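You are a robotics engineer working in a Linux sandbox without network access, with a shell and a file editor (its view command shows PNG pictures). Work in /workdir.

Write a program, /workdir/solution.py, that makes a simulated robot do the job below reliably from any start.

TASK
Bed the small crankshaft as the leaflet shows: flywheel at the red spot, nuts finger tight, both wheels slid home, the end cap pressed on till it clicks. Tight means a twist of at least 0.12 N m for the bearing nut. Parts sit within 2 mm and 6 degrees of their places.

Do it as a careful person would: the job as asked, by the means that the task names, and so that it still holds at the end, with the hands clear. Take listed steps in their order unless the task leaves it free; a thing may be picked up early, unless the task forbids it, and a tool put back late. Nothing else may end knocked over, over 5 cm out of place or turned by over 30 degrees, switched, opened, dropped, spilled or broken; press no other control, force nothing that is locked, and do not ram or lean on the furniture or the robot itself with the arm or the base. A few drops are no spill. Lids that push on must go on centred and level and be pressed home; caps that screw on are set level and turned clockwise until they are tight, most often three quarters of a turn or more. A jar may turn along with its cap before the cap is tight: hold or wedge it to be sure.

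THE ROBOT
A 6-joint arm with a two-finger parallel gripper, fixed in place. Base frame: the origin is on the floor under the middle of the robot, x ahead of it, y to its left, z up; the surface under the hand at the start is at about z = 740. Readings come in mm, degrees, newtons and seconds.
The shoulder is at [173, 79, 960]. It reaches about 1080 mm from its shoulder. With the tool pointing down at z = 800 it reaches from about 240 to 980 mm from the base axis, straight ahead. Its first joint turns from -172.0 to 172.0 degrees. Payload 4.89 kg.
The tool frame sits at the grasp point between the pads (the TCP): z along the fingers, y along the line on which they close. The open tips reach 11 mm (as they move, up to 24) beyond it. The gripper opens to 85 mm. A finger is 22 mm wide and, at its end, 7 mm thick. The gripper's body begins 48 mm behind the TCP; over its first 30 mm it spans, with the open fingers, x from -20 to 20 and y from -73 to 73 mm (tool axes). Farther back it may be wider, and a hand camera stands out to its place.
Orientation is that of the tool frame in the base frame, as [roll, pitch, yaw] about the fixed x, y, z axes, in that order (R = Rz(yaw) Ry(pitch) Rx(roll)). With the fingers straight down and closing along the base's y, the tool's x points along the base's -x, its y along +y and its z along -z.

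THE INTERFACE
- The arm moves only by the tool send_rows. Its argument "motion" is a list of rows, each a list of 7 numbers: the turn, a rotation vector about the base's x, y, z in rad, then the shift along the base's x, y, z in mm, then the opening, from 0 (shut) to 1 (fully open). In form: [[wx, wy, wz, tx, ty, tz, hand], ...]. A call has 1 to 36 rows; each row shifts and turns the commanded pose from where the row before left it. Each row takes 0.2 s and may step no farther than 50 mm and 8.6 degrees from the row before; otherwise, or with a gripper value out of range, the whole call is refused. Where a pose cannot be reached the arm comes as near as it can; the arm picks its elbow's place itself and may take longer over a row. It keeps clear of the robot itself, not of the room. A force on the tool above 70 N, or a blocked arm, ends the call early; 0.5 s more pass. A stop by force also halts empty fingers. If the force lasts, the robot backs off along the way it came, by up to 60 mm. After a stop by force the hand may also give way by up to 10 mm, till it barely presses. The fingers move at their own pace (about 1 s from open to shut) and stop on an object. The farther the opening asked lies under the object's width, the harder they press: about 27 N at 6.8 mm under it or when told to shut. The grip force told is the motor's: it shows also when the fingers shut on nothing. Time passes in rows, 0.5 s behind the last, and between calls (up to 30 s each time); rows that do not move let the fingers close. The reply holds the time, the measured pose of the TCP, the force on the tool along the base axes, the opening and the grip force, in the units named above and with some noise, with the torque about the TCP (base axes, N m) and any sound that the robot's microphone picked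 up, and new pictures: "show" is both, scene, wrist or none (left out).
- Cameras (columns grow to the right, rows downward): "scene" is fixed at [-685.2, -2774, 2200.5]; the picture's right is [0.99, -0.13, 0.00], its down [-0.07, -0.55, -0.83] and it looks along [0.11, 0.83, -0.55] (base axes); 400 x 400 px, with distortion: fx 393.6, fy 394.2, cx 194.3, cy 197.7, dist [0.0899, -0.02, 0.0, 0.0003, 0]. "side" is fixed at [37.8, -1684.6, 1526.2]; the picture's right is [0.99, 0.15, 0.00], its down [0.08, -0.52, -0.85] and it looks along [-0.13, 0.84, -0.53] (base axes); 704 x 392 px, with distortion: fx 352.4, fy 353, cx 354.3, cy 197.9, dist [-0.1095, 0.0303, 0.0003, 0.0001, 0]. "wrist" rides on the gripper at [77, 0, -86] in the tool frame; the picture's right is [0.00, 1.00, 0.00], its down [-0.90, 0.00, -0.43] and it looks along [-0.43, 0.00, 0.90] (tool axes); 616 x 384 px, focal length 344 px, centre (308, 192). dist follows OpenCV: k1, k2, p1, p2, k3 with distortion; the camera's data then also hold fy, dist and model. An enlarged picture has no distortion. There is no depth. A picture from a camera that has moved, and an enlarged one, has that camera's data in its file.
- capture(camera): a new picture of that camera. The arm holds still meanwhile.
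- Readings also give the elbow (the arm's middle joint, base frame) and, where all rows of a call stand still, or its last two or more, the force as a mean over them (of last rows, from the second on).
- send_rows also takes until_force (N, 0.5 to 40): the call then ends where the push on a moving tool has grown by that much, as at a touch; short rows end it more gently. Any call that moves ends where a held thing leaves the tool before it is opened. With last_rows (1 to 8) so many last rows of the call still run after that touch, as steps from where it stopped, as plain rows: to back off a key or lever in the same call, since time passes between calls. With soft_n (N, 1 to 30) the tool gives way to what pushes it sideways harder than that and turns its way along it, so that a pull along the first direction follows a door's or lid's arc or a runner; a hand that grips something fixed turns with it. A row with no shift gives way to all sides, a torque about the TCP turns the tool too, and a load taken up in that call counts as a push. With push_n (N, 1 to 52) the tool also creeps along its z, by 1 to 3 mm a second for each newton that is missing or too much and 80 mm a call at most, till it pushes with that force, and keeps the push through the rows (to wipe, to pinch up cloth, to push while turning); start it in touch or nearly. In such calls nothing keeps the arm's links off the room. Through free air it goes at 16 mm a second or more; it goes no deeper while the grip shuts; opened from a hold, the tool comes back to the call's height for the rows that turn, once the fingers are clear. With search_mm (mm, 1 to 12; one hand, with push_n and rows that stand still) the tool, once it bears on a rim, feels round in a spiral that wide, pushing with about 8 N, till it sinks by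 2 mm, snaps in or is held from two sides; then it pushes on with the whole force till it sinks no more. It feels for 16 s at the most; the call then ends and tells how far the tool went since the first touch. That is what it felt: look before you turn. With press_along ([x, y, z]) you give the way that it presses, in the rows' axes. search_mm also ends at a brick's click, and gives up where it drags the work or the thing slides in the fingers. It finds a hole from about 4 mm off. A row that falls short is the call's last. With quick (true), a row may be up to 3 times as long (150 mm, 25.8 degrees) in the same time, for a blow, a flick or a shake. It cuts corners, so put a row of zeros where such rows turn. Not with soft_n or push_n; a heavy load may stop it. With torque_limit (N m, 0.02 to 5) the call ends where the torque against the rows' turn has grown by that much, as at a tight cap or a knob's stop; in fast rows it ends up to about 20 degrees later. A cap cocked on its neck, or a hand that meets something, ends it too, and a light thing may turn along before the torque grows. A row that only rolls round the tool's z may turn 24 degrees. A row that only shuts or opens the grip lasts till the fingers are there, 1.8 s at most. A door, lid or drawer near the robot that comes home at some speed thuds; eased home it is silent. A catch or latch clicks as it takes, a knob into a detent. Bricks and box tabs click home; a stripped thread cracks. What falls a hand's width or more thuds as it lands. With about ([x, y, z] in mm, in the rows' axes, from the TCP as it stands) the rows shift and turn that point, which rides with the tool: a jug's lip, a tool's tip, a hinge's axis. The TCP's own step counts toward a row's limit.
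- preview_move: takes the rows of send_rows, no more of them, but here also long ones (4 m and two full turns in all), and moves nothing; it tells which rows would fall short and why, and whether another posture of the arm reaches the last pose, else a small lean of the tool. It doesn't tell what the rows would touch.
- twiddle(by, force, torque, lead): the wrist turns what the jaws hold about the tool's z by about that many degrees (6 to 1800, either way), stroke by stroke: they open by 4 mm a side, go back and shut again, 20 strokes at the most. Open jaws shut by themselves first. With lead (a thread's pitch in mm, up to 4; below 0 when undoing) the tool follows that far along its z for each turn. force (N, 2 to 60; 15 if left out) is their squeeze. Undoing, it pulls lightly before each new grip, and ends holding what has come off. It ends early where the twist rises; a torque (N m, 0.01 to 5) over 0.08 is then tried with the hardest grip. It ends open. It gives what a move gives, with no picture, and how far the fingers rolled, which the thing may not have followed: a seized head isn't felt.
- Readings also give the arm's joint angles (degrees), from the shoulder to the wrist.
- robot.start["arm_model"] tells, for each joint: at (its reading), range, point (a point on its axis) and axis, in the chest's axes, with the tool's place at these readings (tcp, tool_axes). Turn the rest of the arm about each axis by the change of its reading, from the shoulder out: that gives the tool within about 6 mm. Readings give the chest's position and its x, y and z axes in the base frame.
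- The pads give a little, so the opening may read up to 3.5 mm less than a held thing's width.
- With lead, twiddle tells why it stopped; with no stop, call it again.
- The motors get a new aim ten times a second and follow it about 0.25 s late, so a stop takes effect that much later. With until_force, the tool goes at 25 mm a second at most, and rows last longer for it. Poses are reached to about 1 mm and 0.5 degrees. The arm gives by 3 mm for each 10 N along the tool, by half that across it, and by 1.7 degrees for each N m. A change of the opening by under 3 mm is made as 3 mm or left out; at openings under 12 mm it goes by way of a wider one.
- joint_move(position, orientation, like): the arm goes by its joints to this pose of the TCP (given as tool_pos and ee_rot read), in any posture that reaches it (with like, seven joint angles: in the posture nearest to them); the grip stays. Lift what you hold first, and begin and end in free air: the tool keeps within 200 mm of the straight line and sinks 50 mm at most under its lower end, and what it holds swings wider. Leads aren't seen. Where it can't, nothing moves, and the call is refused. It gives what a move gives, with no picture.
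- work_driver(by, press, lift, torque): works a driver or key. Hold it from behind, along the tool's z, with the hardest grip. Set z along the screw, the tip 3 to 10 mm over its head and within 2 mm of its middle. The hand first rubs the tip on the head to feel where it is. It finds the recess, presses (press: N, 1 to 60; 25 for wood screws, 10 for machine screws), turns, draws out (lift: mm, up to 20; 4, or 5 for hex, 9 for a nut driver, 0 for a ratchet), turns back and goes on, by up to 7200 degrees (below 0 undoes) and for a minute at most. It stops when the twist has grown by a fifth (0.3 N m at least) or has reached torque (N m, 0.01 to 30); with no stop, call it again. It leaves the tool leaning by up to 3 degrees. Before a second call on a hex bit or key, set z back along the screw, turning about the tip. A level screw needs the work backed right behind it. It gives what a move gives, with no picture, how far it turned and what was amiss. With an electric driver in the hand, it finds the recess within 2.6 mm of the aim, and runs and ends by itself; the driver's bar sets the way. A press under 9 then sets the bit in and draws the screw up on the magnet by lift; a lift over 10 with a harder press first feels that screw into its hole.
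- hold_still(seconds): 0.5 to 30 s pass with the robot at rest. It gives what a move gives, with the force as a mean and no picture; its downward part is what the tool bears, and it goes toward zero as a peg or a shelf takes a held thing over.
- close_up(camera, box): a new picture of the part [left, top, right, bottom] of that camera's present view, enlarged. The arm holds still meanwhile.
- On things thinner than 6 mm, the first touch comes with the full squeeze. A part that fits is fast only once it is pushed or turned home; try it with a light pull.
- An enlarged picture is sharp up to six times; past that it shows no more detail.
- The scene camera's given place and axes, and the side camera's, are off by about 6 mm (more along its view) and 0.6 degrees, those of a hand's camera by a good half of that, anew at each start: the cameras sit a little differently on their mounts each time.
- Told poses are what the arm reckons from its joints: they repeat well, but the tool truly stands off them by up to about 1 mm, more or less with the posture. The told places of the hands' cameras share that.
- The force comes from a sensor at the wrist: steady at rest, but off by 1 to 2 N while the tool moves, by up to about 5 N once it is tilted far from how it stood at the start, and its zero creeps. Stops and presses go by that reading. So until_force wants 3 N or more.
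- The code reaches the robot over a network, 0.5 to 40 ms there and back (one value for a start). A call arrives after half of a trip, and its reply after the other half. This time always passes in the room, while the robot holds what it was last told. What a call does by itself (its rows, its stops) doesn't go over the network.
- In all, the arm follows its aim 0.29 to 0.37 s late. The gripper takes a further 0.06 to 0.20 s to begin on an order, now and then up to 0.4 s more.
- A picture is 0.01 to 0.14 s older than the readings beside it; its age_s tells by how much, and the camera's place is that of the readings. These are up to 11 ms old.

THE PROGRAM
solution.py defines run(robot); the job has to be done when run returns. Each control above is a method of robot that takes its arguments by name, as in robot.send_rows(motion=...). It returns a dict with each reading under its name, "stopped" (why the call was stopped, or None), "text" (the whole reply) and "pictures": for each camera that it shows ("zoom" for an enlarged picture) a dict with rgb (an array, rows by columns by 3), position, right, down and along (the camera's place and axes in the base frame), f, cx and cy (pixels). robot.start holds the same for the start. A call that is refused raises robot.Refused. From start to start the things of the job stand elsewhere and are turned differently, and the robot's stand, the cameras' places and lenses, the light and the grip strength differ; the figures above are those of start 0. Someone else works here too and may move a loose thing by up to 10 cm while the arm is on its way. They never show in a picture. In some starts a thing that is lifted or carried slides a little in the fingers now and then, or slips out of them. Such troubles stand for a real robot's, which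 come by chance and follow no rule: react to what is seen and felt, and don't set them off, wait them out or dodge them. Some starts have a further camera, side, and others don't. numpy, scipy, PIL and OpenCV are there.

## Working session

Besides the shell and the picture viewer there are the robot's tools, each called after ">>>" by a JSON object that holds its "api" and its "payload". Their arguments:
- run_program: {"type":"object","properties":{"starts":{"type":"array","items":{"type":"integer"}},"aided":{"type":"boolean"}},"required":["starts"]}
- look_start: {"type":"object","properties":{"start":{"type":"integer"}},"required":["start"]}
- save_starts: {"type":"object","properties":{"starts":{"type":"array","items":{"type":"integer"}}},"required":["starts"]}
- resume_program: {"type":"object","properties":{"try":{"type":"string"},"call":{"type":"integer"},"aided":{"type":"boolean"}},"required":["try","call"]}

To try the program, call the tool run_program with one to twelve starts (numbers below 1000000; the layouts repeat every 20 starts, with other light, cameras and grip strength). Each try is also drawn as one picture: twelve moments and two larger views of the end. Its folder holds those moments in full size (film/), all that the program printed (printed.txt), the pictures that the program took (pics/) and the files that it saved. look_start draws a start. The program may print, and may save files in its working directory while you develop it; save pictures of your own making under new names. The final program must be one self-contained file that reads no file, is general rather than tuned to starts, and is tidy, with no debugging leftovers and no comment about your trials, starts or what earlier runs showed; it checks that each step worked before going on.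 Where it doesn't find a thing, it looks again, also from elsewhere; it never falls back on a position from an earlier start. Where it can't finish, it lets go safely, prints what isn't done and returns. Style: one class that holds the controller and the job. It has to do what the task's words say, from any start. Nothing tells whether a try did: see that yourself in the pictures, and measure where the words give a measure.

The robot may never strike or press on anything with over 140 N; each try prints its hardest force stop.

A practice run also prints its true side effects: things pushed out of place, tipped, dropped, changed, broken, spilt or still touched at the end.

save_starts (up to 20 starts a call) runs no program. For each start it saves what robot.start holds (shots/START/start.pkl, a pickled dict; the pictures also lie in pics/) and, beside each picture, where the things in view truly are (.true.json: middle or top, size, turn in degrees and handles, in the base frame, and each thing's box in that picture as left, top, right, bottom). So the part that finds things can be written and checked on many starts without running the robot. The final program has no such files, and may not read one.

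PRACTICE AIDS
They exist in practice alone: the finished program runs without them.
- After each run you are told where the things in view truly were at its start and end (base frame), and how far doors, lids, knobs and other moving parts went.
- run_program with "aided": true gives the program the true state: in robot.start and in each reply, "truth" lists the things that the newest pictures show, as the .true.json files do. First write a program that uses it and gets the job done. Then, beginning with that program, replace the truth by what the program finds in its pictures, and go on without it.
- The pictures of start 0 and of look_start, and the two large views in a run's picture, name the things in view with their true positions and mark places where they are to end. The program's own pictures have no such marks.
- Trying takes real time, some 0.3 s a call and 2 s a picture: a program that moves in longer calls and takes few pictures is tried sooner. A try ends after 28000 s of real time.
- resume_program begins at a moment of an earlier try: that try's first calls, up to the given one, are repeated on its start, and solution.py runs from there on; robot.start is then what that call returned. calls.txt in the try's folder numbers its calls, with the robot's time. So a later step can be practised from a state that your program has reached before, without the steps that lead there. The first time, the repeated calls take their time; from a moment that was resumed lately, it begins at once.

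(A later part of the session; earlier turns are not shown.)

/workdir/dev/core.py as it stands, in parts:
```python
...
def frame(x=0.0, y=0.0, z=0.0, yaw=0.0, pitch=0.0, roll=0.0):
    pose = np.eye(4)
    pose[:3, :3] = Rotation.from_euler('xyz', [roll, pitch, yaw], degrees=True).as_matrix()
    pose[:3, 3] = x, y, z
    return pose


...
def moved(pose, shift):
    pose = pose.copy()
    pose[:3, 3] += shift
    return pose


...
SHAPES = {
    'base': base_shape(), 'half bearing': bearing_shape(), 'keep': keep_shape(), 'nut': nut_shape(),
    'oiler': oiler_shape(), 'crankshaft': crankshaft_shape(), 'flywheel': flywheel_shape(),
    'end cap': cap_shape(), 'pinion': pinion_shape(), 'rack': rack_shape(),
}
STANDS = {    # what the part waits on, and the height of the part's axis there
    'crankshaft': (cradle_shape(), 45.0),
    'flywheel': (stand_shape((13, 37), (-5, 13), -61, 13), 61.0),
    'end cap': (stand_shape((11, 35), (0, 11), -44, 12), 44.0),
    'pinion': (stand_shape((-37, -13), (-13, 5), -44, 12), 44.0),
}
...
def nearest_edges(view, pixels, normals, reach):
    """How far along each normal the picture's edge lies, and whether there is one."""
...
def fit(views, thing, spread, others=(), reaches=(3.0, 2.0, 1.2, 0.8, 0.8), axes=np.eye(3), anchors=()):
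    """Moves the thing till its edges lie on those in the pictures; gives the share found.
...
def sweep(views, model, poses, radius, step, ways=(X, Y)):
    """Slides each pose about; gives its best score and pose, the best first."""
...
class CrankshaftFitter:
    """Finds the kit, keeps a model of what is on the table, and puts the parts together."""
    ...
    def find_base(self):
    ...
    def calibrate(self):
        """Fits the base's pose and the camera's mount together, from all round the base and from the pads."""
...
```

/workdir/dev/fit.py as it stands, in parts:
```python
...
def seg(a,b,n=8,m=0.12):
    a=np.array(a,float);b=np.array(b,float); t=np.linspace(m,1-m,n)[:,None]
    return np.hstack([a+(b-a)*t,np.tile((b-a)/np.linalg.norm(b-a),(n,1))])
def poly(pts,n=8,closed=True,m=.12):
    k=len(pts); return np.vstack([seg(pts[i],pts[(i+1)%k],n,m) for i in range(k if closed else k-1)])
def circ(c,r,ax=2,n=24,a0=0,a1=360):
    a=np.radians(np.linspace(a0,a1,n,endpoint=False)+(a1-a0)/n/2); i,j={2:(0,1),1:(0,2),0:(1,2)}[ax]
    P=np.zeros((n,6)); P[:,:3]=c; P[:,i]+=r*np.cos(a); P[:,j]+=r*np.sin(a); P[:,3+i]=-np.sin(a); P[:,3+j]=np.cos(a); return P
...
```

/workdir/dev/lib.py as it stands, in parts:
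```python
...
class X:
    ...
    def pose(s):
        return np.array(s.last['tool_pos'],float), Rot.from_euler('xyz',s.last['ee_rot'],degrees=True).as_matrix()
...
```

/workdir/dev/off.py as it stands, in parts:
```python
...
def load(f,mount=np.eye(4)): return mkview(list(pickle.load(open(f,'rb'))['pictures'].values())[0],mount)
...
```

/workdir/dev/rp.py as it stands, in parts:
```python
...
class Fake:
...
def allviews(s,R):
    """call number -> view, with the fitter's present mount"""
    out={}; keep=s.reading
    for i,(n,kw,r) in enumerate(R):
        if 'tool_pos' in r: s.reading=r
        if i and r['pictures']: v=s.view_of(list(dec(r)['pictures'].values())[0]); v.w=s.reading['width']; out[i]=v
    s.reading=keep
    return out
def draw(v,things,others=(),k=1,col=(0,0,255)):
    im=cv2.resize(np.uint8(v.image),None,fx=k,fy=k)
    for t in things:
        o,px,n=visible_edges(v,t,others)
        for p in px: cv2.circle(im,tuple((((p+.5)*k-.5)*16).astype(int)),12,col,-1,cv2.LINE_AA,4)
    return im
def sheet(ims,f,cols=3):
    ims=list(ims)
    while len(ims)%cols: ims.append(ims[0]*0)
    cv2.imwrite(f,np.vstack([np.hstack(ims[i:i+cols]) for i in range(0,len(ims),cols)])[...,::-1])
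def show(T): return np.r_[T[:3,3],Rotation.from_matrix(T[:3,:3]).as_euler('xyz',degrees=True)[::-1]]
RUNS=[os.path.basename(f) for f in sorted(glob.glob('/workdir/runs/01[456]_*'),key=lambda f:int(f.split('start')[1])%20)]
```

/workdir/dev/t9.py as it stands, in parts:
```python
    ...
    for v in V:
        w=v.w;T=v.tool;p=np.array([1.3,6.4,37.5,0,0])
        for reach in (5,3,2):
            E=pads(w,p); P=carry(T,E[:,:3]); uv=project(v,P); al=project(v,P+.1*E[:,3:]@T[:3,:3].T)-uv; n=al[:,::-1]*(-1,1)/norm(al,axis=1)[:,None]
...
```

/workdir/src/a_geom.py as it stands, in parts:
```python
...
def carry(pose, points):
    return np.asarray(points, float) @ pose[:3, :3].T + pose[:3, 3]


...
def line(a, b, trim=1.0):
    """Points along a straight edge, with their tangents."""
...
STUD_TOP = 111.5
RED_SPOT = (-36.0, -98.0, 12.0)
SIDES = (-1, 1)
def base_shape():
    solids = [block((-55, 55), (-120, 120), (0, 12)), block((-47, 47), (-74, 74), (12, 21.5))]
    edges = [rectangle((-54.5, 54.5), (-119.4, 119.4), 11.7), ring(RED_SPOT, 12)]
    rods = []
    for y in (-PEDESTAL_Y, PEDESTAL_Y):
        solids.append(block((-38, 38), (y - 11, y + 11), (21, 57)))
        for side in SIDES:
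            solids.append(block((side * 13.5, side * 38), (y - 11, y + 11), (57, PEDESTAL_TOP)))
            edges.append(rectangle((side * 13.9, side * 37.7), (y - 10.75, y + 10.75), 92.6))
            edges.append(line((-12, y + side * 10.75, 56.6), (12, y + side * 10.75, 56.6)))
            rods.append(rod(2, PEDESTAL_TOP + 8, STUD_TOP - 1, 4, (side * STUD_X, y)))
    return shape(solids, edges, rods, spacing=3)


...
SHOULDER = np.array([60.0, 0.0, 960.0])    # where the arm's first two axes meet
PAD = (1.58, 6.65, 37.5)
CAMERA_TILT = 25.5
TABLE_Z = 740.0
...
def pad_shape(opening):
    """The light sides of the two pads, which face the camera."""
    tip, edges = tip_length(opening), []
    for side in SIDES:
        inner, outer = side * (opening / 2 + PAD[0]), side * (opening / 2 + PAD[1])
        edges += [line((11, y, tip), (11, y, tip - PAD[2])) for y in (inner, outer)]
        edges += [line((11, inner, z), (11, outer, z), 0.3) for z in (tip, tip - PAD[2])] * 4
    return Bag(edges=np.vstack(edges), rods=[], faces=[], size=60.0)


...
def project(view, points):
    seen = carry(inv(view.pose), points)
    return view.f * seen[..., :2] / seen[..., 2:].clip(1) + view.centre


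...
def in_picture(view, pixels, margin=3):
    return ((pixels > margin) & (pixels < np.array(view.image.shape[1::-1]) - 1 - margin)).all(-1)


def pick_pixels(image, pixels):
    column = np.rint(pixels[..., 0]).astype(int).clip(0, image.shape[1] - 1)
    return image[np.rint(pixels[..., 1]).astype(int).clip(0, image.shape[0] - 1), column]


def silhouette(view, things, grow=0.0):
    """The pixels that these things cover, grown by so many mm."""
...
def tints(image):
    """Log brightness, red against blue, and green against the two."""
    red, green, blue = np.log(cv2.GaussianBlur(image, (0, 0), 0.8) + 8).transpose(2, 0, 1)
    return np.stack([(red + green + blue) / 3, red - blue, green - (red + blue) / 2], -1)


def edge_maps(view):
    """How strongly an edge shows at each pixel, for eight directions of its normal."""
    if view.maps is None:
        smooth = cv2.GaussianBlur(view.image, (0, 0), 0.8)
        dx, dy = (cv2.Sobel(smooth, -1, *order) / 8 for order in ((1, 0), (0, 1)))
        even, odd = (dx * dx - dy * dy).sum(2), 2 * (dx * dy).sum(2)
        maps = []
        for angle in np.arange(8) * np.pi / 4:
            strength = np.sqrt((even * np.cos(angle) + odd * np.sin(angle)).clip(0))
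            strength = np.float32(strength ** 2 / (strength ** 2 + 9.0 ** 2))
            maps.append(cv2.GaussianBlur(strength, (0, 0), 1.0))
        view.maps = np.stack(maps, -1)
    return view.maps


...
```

View /workdir/dev/a.png

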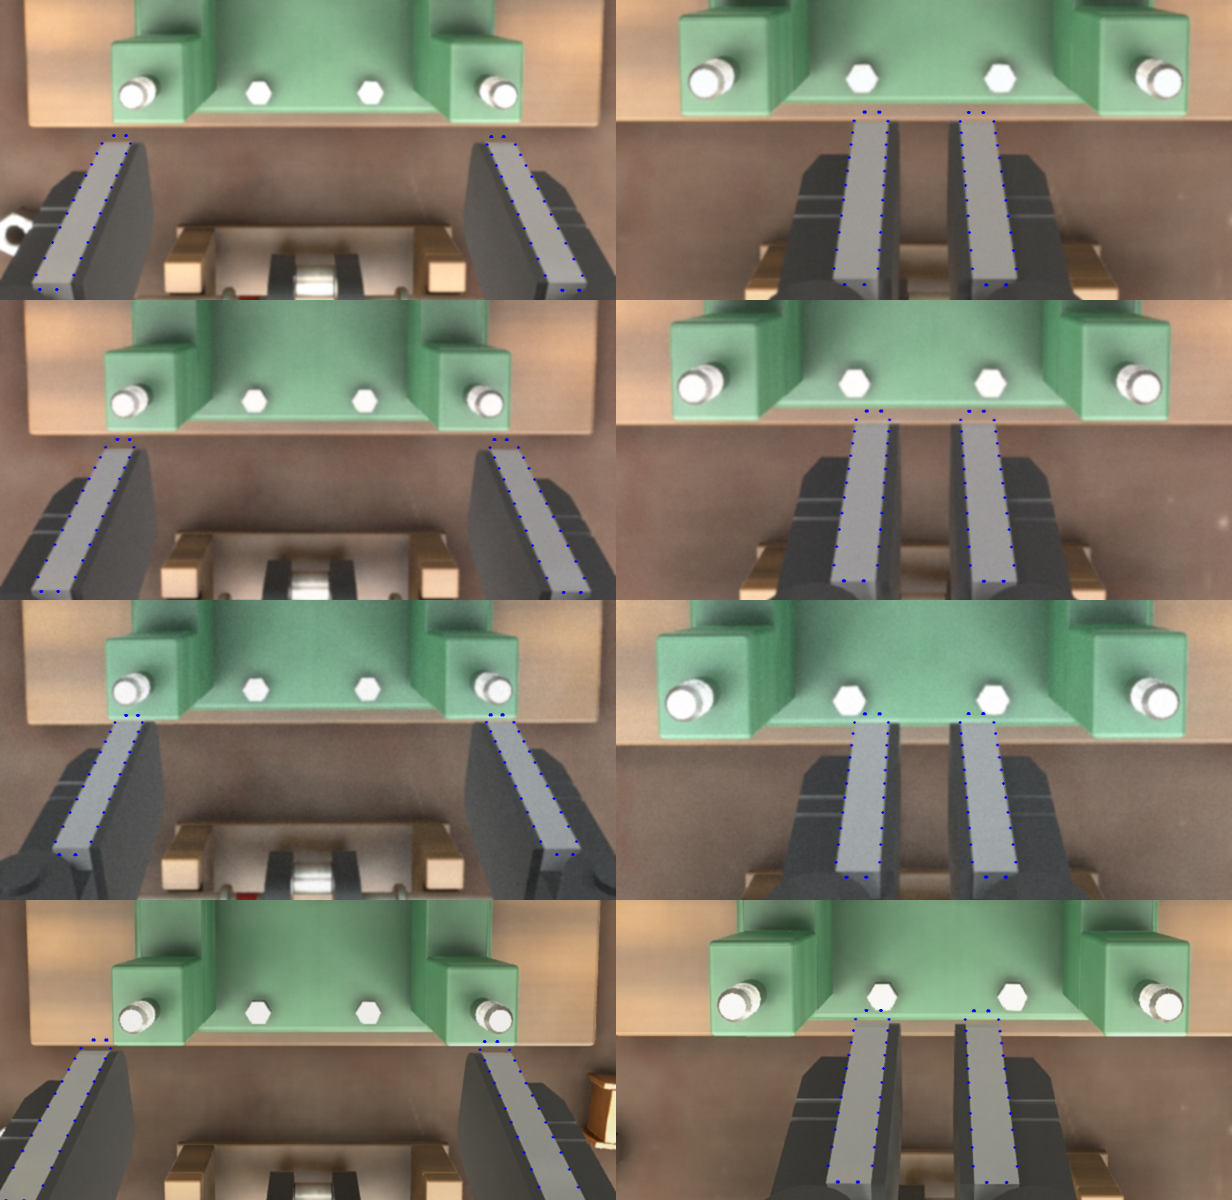

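```bash
cd /workdir; sed -i 's/p=np.array(\[1.3,6.4,37.5,0,0\])/p=np.array([1.58,6.65,34.2,-3,0])/; s/for reach in (5,3,2):/for reach in (7,4,2):/' dev/t9.py; python - <<'E'
s=open('src/a_geom.py').read()
s=s.replace("""        inner, outer = side * (opening / 2 + PAD[0]), side * (opening / 2 + PAD[1])
        edges += [line((11, y, tip), (11, y, tip - PAD[2])) for y in (inner, outer)]
        edges += [line((11, inner, z), (11, outer, z), 0.3) for z in (tip, tip - PAD[2])] * 4
""","""        ys, zs = side * (opening / 2 + np.array([1.58, 6.65])), tip - np.array([3.0, 37.2])
        edges += [line((11, y, zs[0]), (11, y, zs[1])) for y in ys]
        edges += [line((11, ys[0], z), (11, ys[1], z), 0.3) for z in zs] * 4
""").replace("PAD = (1.58, 6.65, 37.5)\n","")
open('src/a_geom.py','w').write(s)
E
python dev/t9.py 2>&1 | tail -32
```

```text
016_start20 [ 76.74  -2.74 -81.55  89.94   0.19 -25.94] [ 561.02 -139.19  741.16    0.06] [-3.06 -2.83 -3.3  -3.39]
014_start1 [ 76.44  -1.01 -84.52  89.66   0.18 -25.85] [ 660.06 -140.06  740.42   -0.03] [-3.02 -2.71 -3.03 -3.44]
015_start22 [ 78.05  -0.89 -84.15  89.7    0.04 -25.47] [565.69 297.31 740.4   45.09] [-3.03 -2.76 -3.28 -3.35]
015_start23 [ 75.83   0.97 -83.51  90.14  -0.07 -25.3 ] [636.27 226.85 740.01  45.08] [-2.99 -2.82 -3.24 -3.37]
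015_start24 [ 71.37   4.59 -81.23  89.64  -0.03 -25.43] [610.31 -88.96 740.86   0.14] [-2.79 -2.85 -3.28 -3.44]
015_start25 [ 75.84  -0.98 -91.37  89.99  -0.08 -25.65] [660.29 -89.65 740.12   0.03] [-1.93 -2.8  -2.69 -3.44]
015_start26 [ 73.23   1.73 -82.15  89.62   0.22 -25.48] [ 560.37 -139.95  741.35   -0.13] [-2.64 -4.1  -2.78 -3.74]
016_start27 [ 81.22   2.66 -86.68  89.83  -0.15 -25.6 ] [ 660.15 -188.96  739.82    0.03] [-2.9  -2.71 -3.25 -3.31]
014_start8 [ 83.1   -0.72 -92.14  89.69   0.1  -25.71] [ 610.18 -139.64  740.17    0.05] [-3.08 -2.76 -3.36 -3.45]
016_start29 [ 79.89   2.47 -91.44  89.81  -0.02 -25.45] [ 509.6  -424.59  740.78  -45.08] [-3.14 -2.95 -3.49 -3.56]
015_start30 [ 74.54  -0.35 -85.54  90.04  -0.04 -25.7 ] [495.02 367.55 740.38  44.9 ] [-3.11 -2.76 -3.25 -3.46]
016_start31 [ 75.86  -5.53 -91.79  90.03   0.21 -25.42] [610.64  10.15 740.95  -0.06] [-1.7  -2.97 -1.48 -2.36]
015_start32 [ 77.7    0.49 -90.51  89.88   0.4  -25.43] [ 438.17 -495.46  740.63  -45.07] [-2.97 -2.64 -3.23 -3.45]
016_start33 [ 75.42  -0.88 -86.26  90.     0.24 -25.74] [ 610.67 -290.97  741.56   -0.07] [-3.03 -2.88 -3.36 -1.12]
015_start34 [ 75.35   1.13 -84.58  90.23   0.11 -25.65] [ 611.2  -240.16  741.34   -0.07] [-3.17 -2.78 -3.34 -3.53]
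015_start35 [ 73.82  -0.14 -84.48  90.14   0.04 -25.78] [ 610.41 -189.68  740.77   -0.14] [-2.24 -2.84 -1.62 -2.41]
016_start36 [ 73.93   0.32 -85.21  90.2    0.04 -25.37] [609.79   9.61 739.92  -0.26] [-2.16 -1.9  -2.34 -1.99]
016_start37 [ 76.57  -0.86 -86.27  89.61   0.35 -25.4 ] [560.22 -89.77 740.23   0.04] [-2.88 -2.76 -2.53 -2.86]
015_start38 [ 75.94   0.51 -85.    90.02  -0.23 -25.68] [560.38 -90.25 740.82  -0.04] [-3.03 -2.74 -2.73 -3.39]
015_start39 [ 77.76   1.11 -88.46  90.16   0.2  -26.05] [661.33 -90.15 740.94  -0.09] [-3.23 -2.87 -3.45 -3.54]
[[60.5   1.59  6.67 34.17 -3.01  0.03]
 [85.2   1.77  6.87 34.39 -2.79  0.01]
 [30.    1.66  6.74 34.15 -3.24  0.04]
 [ 7.6   1.62  6.66 34.03 -3.42  0.05]]
[[0.07 0.04 0.03 0.41 0.43 0.02]
 [0.09 0.08 0.09 0.16 0.36 0.03]
 [0.4  0.06 0.06 0.55 0.56 0.04]
 [0.57 0.08 0.08 0.6  0.64 0.04]]
```

```bash
cd /workdir; python - <<'E'
s=open('src/a_geom.py').read()
s=s.replace("RED_SPOT = (-36.0, -98.0, 12.0)","RED_SPOT = (-36.0, -98.0, 12.5)").replace("(-119.4, 119.4), 11.7)","(-119.4, 119.4), 12.2)").replace("y + 10.75), 92.6)","y + 10.75), 93.1)").replace("56.6","57.1")
s=s.replace('''def edge_maps(view):''','''def foreground(view, table_tint):
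    """The pixels that do not have the table's colour."""
    tint = tints(view.image) - np.r_[0, table_tint]
    plain = (np.abs(tint[..., 1]) < 0.15) & (np.abs(tint[..., 2] + 0.1 * tint[..., 1]) < 0.04)
    return ~plain | (tint[..., 0] > np.median(tint[..., 0][plain] if plain.any() else 0) + 0.5)


def edge_maps(view):''')
open('src/a_geom.py','w').write(s)
E
cat > dev/t11.py <<'E'
from rp import *
ims=[];out={}
for run in RUNS:
    f=Fake(run); s=CrankshaftFitter(f); s.base=s.find_base(); s.things.append(s.base); s.calibrate()
    V=[v for v in allviews(s,f.R).values()][-9:]
    tt=np.median(np.vstack([tints(v.image)[:220:4,::4,1:].reshape(-1,2) for v in V]),0)
    g=np.stack(np.meshgrid(np.arange(-400,420,2.),np.arange(-520,620,2.),9.5,indexing='ij'),-1)[:,:,0]
    P=carry(s.base.pose,g); seen=0;occ=0
    for v in V:
        px=project(v,P); ok=in_picture(v,px)&~pick_pixels(silhouette(v,s.things+v.hand,2),px)
        seen=seen+ok; occ=occ+(ok&pick_pixels(foreground(v,tt),px))
    im=np.zeros(seen.shape+(3,),np.uint8); im[seen==0]=(0,0,120); fr=occ/np.maximum(seen,1); im[seen>0]=(fr[seen>0]*200)[:,None]; im[fr>.99]=(255,255,0); im[(seen==1)&(fr==0)]=(0,40,0)
    im=im[::-1,::-1].copy(); cv2.putText(im,run[4:],(5,400),0,.6,(255,0,0),2); ims.append(im); print(run,tt,[round(float(np.degrees(np.arccos(-v.pose[2,2])))) for v in V])
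    out[run]=(s.mount,s.base.pose,tt)
sheet(ims[:12],'/workdir/dev/a.png',3)
E
python dev/t11.py
```

```text
016_start20 [ 0.32 -0.05] [10, 10, 11, 11, 11, 11, 26, 18, 18]
014_start1 [ 0.36 -0.04] [10, 10, 10, 10, 10, 10, 34, 26, 26]
015_start22 [ 0.3  -0.02] [10, 10, 10, 10, 10, 10, 34, 18, 18]
015_start23 [ 0.3  -0.01] [10, 10, 10, 10, 10, 18, 34, 26, 18]
015_start24 [ 0.3  -0.03] [10, 10, 10, 10, 10, 10, 26, 18, 18]
015_start25 [ 0.27 -0.02] [10, 10, 10, 10, 10, 10, 34, 26, 26]
015_start26 [ 0.37 -0.01] [10, 10, 10, 10, 10, 10, 26, 10, 18]
016_start27 [ 0.41 -0.01] [10, 10, 10, 10, 10, 18, 34, 26, 26]
014_start8 [ 0.34 -0.04] [10, 10, 10, 10, 10, 10, 26, 18, 18]
016_start29 [ 0.41 -0.03] [10, 10, 10, 10, 10, 10, 26, 26, 26]
015_start30 [ 0.36 -0.01] [10, 10, 10, 10, 10, 10, 26, 18, 26]
016_start31 [ 0.34 -0.04] [10, 10, 10, 10, 10, 10, 18, 18, 26]
015_start32 [ 0.42 -0.02] [10, 10, 10, 10, 10, 10, 34, 26, 26]
016_start33 [ 0.37 -0.03] [10, 10, 10, 10, 10, 18, 42, 26, 18]
015_start34 [ 0.25 -0.02] [10, 10, 10, 10, 10, 18, 34, 18, 18]
015_start35 [0.32 0.01] [10, 10, 10, 10, 10, 10, 34, 18, 18]
016_start36 [ 0.34 -0.05] [10, 10, 10, 10, 10, 10, 18, 18, 26]
016_start37 [ 0.35 -0.03] [10, 10, 10, 10, 10, 10, 18, 10, 18]
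015_start38 [ 0.33 -0.04] [10, 10, 10, 10, 10, 10, 18, 10, 18]
015_start39 [ 0.25 -0.04] [11, 11, 10, 10, 11, 11, 35, 27, 27]
```

View /workdir/dev/a.png

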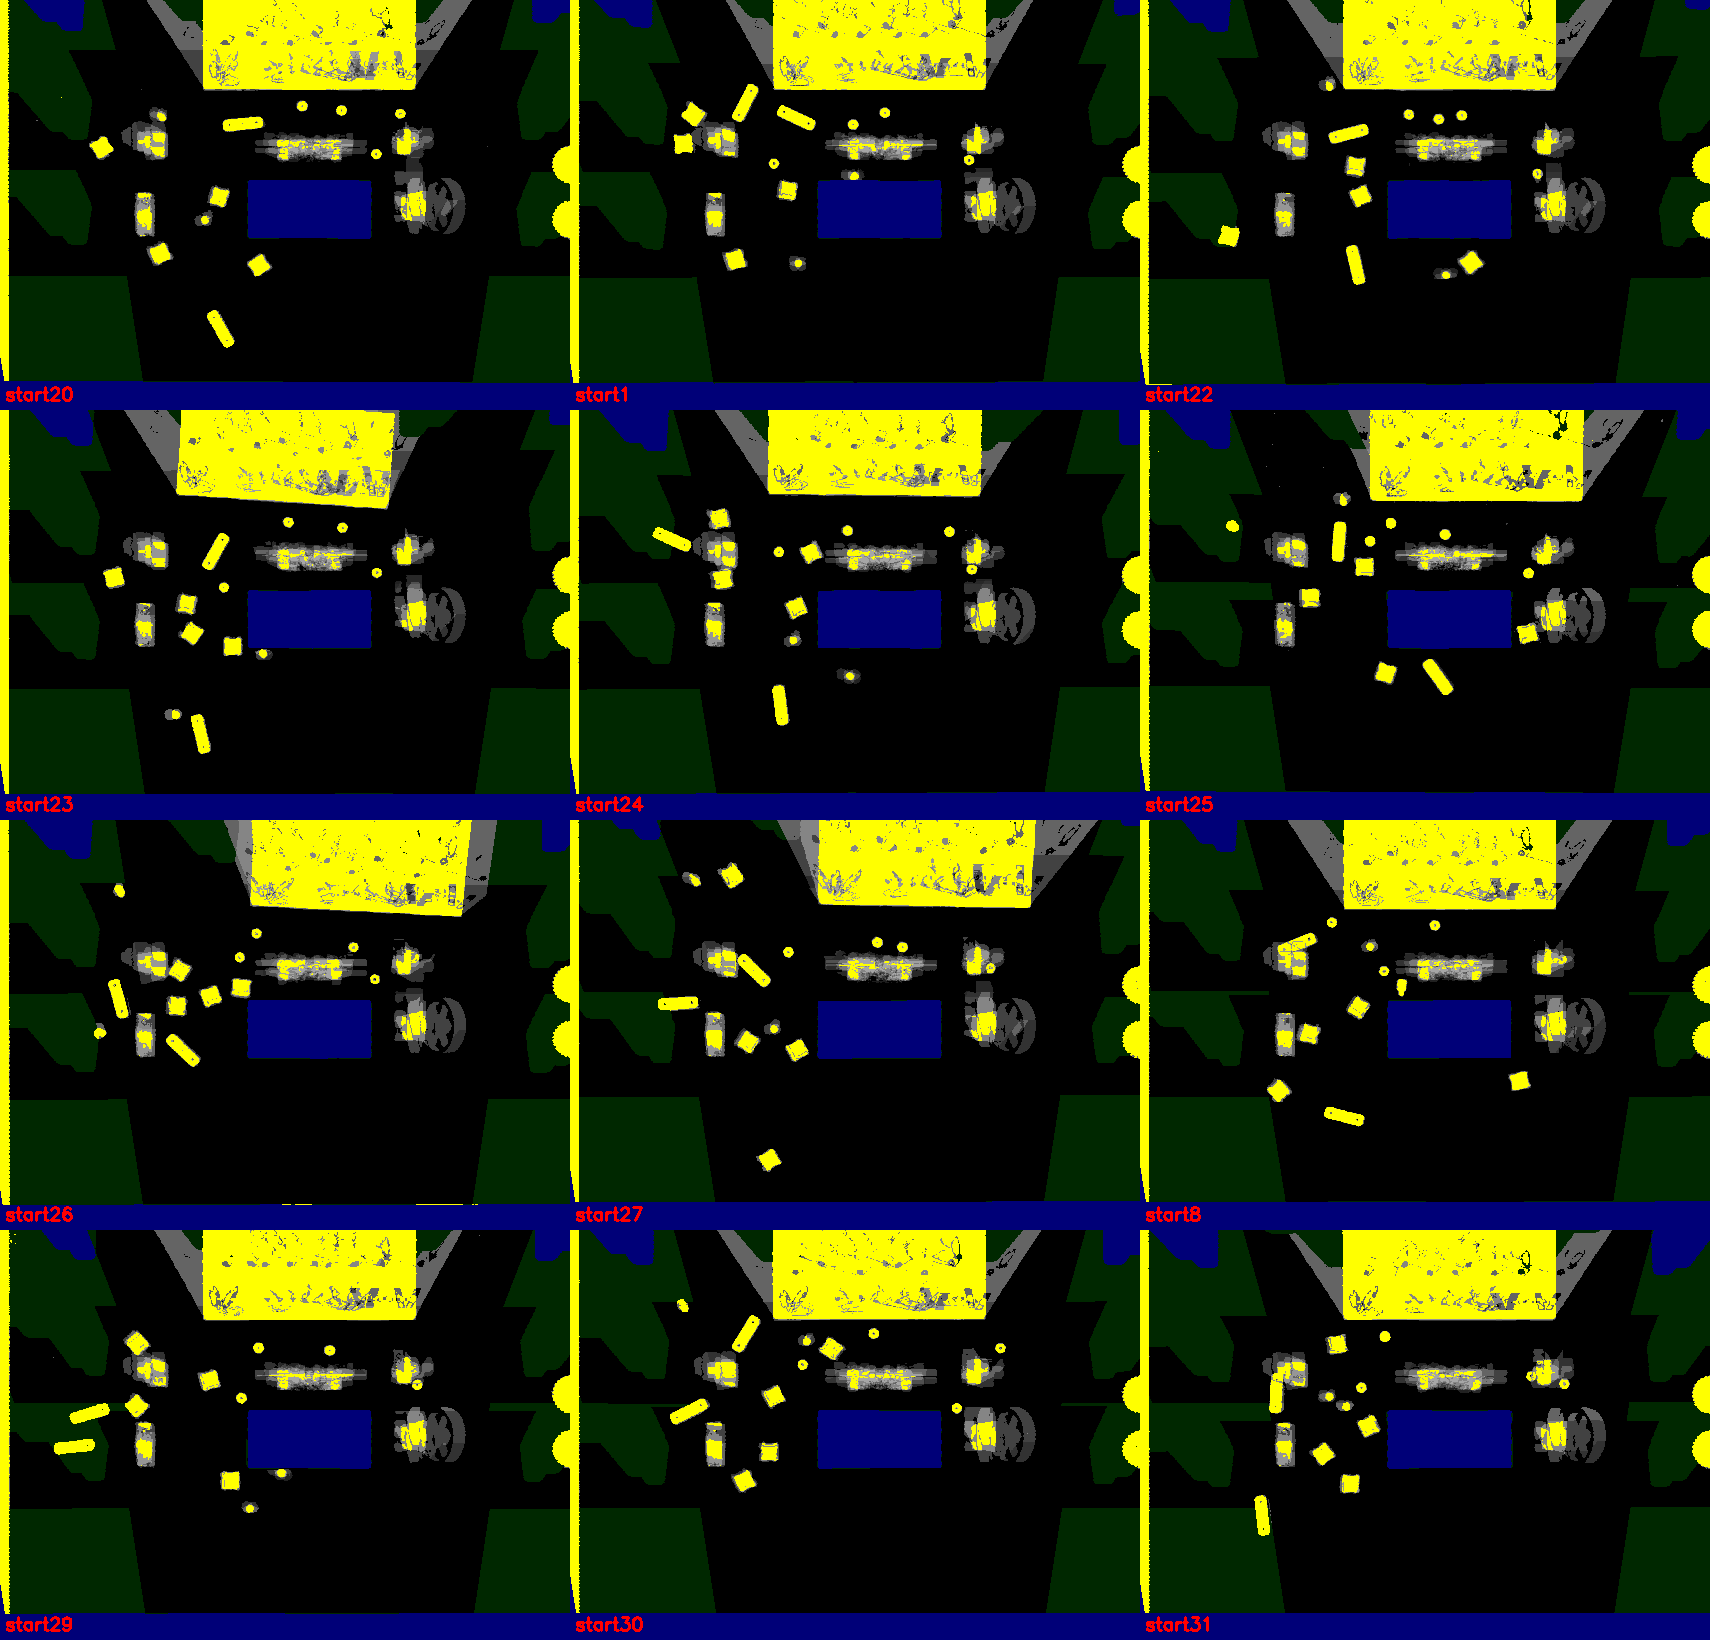

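```bash
cd /workdir; cat > dev/t12.py <<'E'
from rp import *
from fit import seg
from scipy.optimize import least_squares
import pickle
S={}
for run in RUNS:
    f=Fake(run); s=CrankshaftFitter(f); s.base=s.find_base(); s.things.append(s.base); s.calibrate()
    S[run]=(s.mount,s.base.pose)
pickle.dump(S,open('/workdir/dev/cal.pkl','wb'))
for run in ['016_start20','016_start29']:
    f=Fake(run); s=CrankshaftFitter(f); s.mount,B=S[run]
    V=[v for v in allviews(s,f.R).values()][-9:]
    def model(p):
        return np.vstack([seg((p[0],p[1],p[4]),(p[0],p[2],p[4]),30)]+[seg((p[0],y,p[4]),(p[0]+p[3]*150,y,p[4]+150),15) for y in p[1:3]])
    best=None
    for k in np.arange(.3,1.2,.05):
      p=np.array([242,-210,210,k,3.])
      for reach in (6,4,2):
        obs=[]
        for v in V[3:]:
            E=model(p); P=carry(B,E[:,:3]); uv=project(v,P); al=project(v,P+.1*E[:,3:]@B[:3,:3].T)-uv; n=al[:,::-1]*(-1,1)/norm(al,axis=1)[:,None]
            miss,found=nearest_edges(v,uv,n,reach); obs.append((v,found&in_picture(v,uv)&~pick_pixels(silhouette(v,v.hand),uv),n,uv+n*miss[:,None]))
        r=least_squares(lambda x:np.concatenate([((project(v,carry(B,model(x)[:,:3]))-t)*n).sum(1)[ok] for v,ok,n,t in obs]),p,loss='cauchy',f_scale=reach/3); p=r.x
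      q=(np.abs(r.fun)<.7).sum()
      if best is None or q>best[0]: best=(q,p)
    print(best)
    # rack
    for th in (10,14,18):
        t=Bag(shape=SHAPES['rack'],pose=sweep(V,SHAPES['rack'],[B@frame(-20,290,th-7,y) for y in range(-15,16,3)],20,2)[0][1]); print(fit(V,t,(5,5,5,0,0,5)),show(inv(B)@t.pose))
sheet([draw(v,[t],k=2)[:500,300:] for v in (V[2],V[3])],'/workdir/dev/a.png',2)
E
python dev/t12.py
```

```text
(np.int64(188), array([ 241.69, -210.03,  211.37,    0.58,    5.85]))
0.28125 [-33.93 303.73   8.42   0.54   0.    -0.  ]
0.3 [-31.99 303.82   8.52  -0.07   0.    -0.  ]
0.29375 [-31.92 303.81   8.55  -0.1    0.    -0.  ]
(np.int64(162), array([ 241.66, -210.24,  210.92,    0.58,    6.1 ]))
0.2564102564102564 [-11.53 309.76   4.88 -11.84   0.    -0.  ]
0.2815533980582524 [-11.65 309.61   6.66 -10.09   0.    -0.  ]
0.26537216828478966 [-11.56 309.6    6.97 -10.57   0.    -0.  ]
```

View /workdir/dev/a.png

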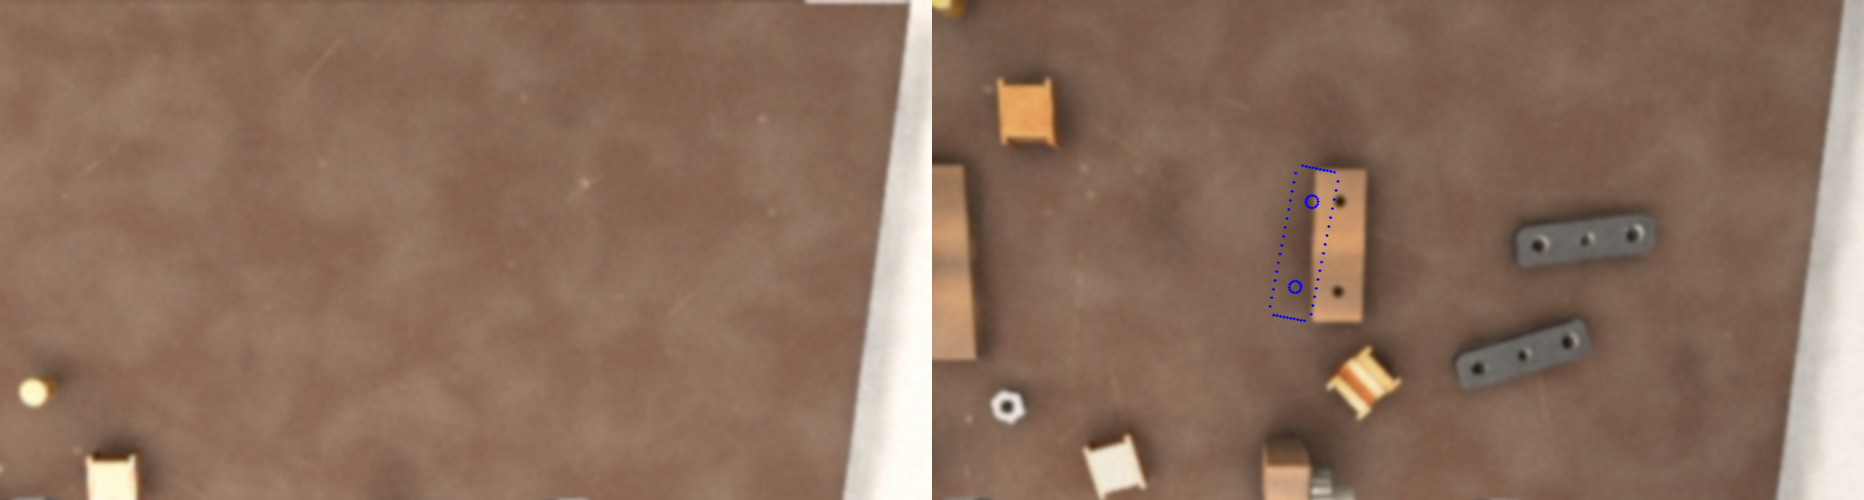

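```bash
cd /workdir; cat > dev/t13.py <<'E'
from rp import *
from fit import seg,circ,poly
from scipy.optimize import least_squares
S=pickle.load(open('/workdir/dev/cal.pkl','rb'))
def pfit(V,B,model,p,reaches):
    for reach in reaches:
        obs=[]
        for v in V:
            E=model(p); P=carry(B,E[:,:3]); uv=project(v,P); al=project(v,P+.1*E[:,3:]@B[:3,:3].T)-uv; n=al[:,::-1]*(-1,1)/norm(al,axis=1)[:,None]
            miss,found=nearest_edges(v,uv,n,reach); obs.append((v,found&in_picture(v,uv)&~pick_pixels(silhouette(v,v.hand),uv),n,uv+n*miss[:,None]))
        r=least_squares(lambda x:np.concatenate([((project(v,carry(B,model(x)[:,:3]))-t)*n).sum(1)[ok] for v,ok,n,t in obs]),p,loss='cauchy',f_scale=reach/3); p=r.x
    return p,np.median(np.abs(r.fun))
for run in ['016_start20','016_start29','015_start23']:
    f=Fake(run); s=CrankshaftFitter(f); s.mount,B=S[run]
    V=[v for v in allviews(s,f.R).values()][-9:]
    def model(p):
        x,y,z,a,b,h,r=p
        return np.vstack([poly([(x-a,y-b,z),(x+a,y-b,z),(x+a,y+b,z),(x-a,y+b,z)]),circ((x-h,y,z),r,n=12),circ((x+h,y,z),r,n=12)])
    print(pfit(V,B,model,np.array([-20,330,14,44,14,26,3.4]),(6,4,3,2)))
    for k,(x,y) in dict(zip(STANDS,[(120,0),(5,-224),(135,-212),(130,325)])).items():
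        st,h=STANDS[k]; t=Bag(shape=SHAPES[k],pose=B@frame(x,y,h)); u=Bag(shape=st,pose=t.pose.copy())
        print(k,round(fit(V,t,(5,5,5,0,0,0),[u]),2),show(inv(B)@t.pose)[:3],round(fit(V,u,(5,5,5,0,0,0),[t]),2),show(inv(B)@u.pose)[:3])
import off
B,m=pickle.load(open('/workdir/runs/005_start1/cal.pk','rb')); B=moved(B,-.5*Z)
L=lambda n,k:[off.load(f'/workdir/runs/005_start1/{n}{i}.pkl',m) for i in range(k)]
ims=[]
for n,k,kind,T in [('crank',4,'crankshaft',frame(780,-140,785)),('fly',4,'flywheel',frame(665,-364,801)),('cap',4,'end cap',frame(795,-352,784)),('pin',4,'pinion',frame(790,185,784)),('oil',3,'oiler',frame(552,23,754)),('keep',3,'keep',frame(844,26,745,65)),('hbd',3,'half bearing',frame(698,44,749,-9,180)),('nut',3,'nut',frame(752,71,745.5,150))]:
    V=L(n,k); t=Bag(shape=SHAPES[kind],pose=moved(T,B[:3,3]-(660,-140,740))); T0=t.pose.copy(); o=[]
    if kind in STANDS: o=[Bag(shape=STANDS[kind][0],pose=t.pose.copy())]
    print(n,round(fit(V,t,(3,3,3,0,0,5),o),2),t.pose[:3,3]-T0[:3,3],[(round(fit(V,u,(3,3,3,0,0,0),[t]),2),u.pose[:3,3]-T0[:3,3]) for u in o])
    ims+=[draw(v,[t]+o,[t]+o) for v in V[1:3]]
sheet([cv2.resize(i,None,fx=.75,fy=.75,interpolation=cv2.INTER_AREA) for i in ims],'/workdir/dev/a.png',4)
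E
python dev/t13.py
```

```text
(array([-20.13, 329.96,  15.67,  45.55,  14.17,  25.14,   7.26]), np.float64(0.3565964524485247))
crankshaft 0.66 [120.85   0.62  43.03] 0.94 [119.66   0.58  44.39]
flywheel 0.81 [   4.8  -224.29   61.53] 0.92 [   5.25 -224.81   60.93]
end cap 0.67 [ 134.81 -212.46   43.57] 0.88 [ 135.24 -212.72   44.81]
pinion 0.82 [130.11 324.38  46.3 ] 0.9 [129.91 324.93  46.04]
(array([-20.27, 329.74,  14.55,  45.14,  14.24,  24.99,   7.6 ]), np.float64(0.2929654827224692))
crankshaft 0.63 [121.15   0.07  42.95] 0.92 [119.9    0.01  44.35]
flywheel 0.79 [   5.45 -224.71   61.43] 0.87 [   5.94 -225.18   61.1 ]
end cap 0.69 [ 135.57 -212.82   43.39] 0.82 [ 135.88 -213.04   44.57]
pinion 0.73 [129.34 323.46  47.45] 0.87 [129.95 324.02  46.36]
(array([-20.2 , 329.68,  15.46,  45.34,  14.09,  23.28,   8.94]), np.float64(0.337405022457889))
crankshaft 0.73 [120.96  -0.25  42.79] 0.95 [119.98  -0.28  44.1 ]
flywheel 0.85 [   4.95 -224.63   61.52] 0.95 [   5.21 -225.26   60.93]
end cap 0.78 [ 134.75 -213.25   43.31] 0.84 [ 135.15 -213.49   44.62]
pinion 0.87 [130.23 323.49  46.22] 0.9 [130.12 324.23  46.01]
crank 0.77 [ 0.88  0.09 -1.51] [(np.float64(0.9), array([-0.03,  0.06, -0.51]))]
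fly 0.83 [-0.18 -0.29  1.06] [(np.float64(0.76), array([-0.2 , -0.65,  0.37]))]
cap 0.92 [-0.09 -0.49  0.43] [(np.float64(0.8), array([ 0.09, -0.79,  1.13]))]
pin 0.65 [ 0.14 -0.81  1.17] [(np.float64(0.81), array([-0.  , -0.08,  1.32]))]
oil 0.86 [ 0.17 -0.25  0.88] []
keep 0.85 [-0.81  0.79  0.13] []
hbd 0.93 [-0.35 -0.21  0.42] []
nut 0.81 [-0.07  0.31  0.27] []
```

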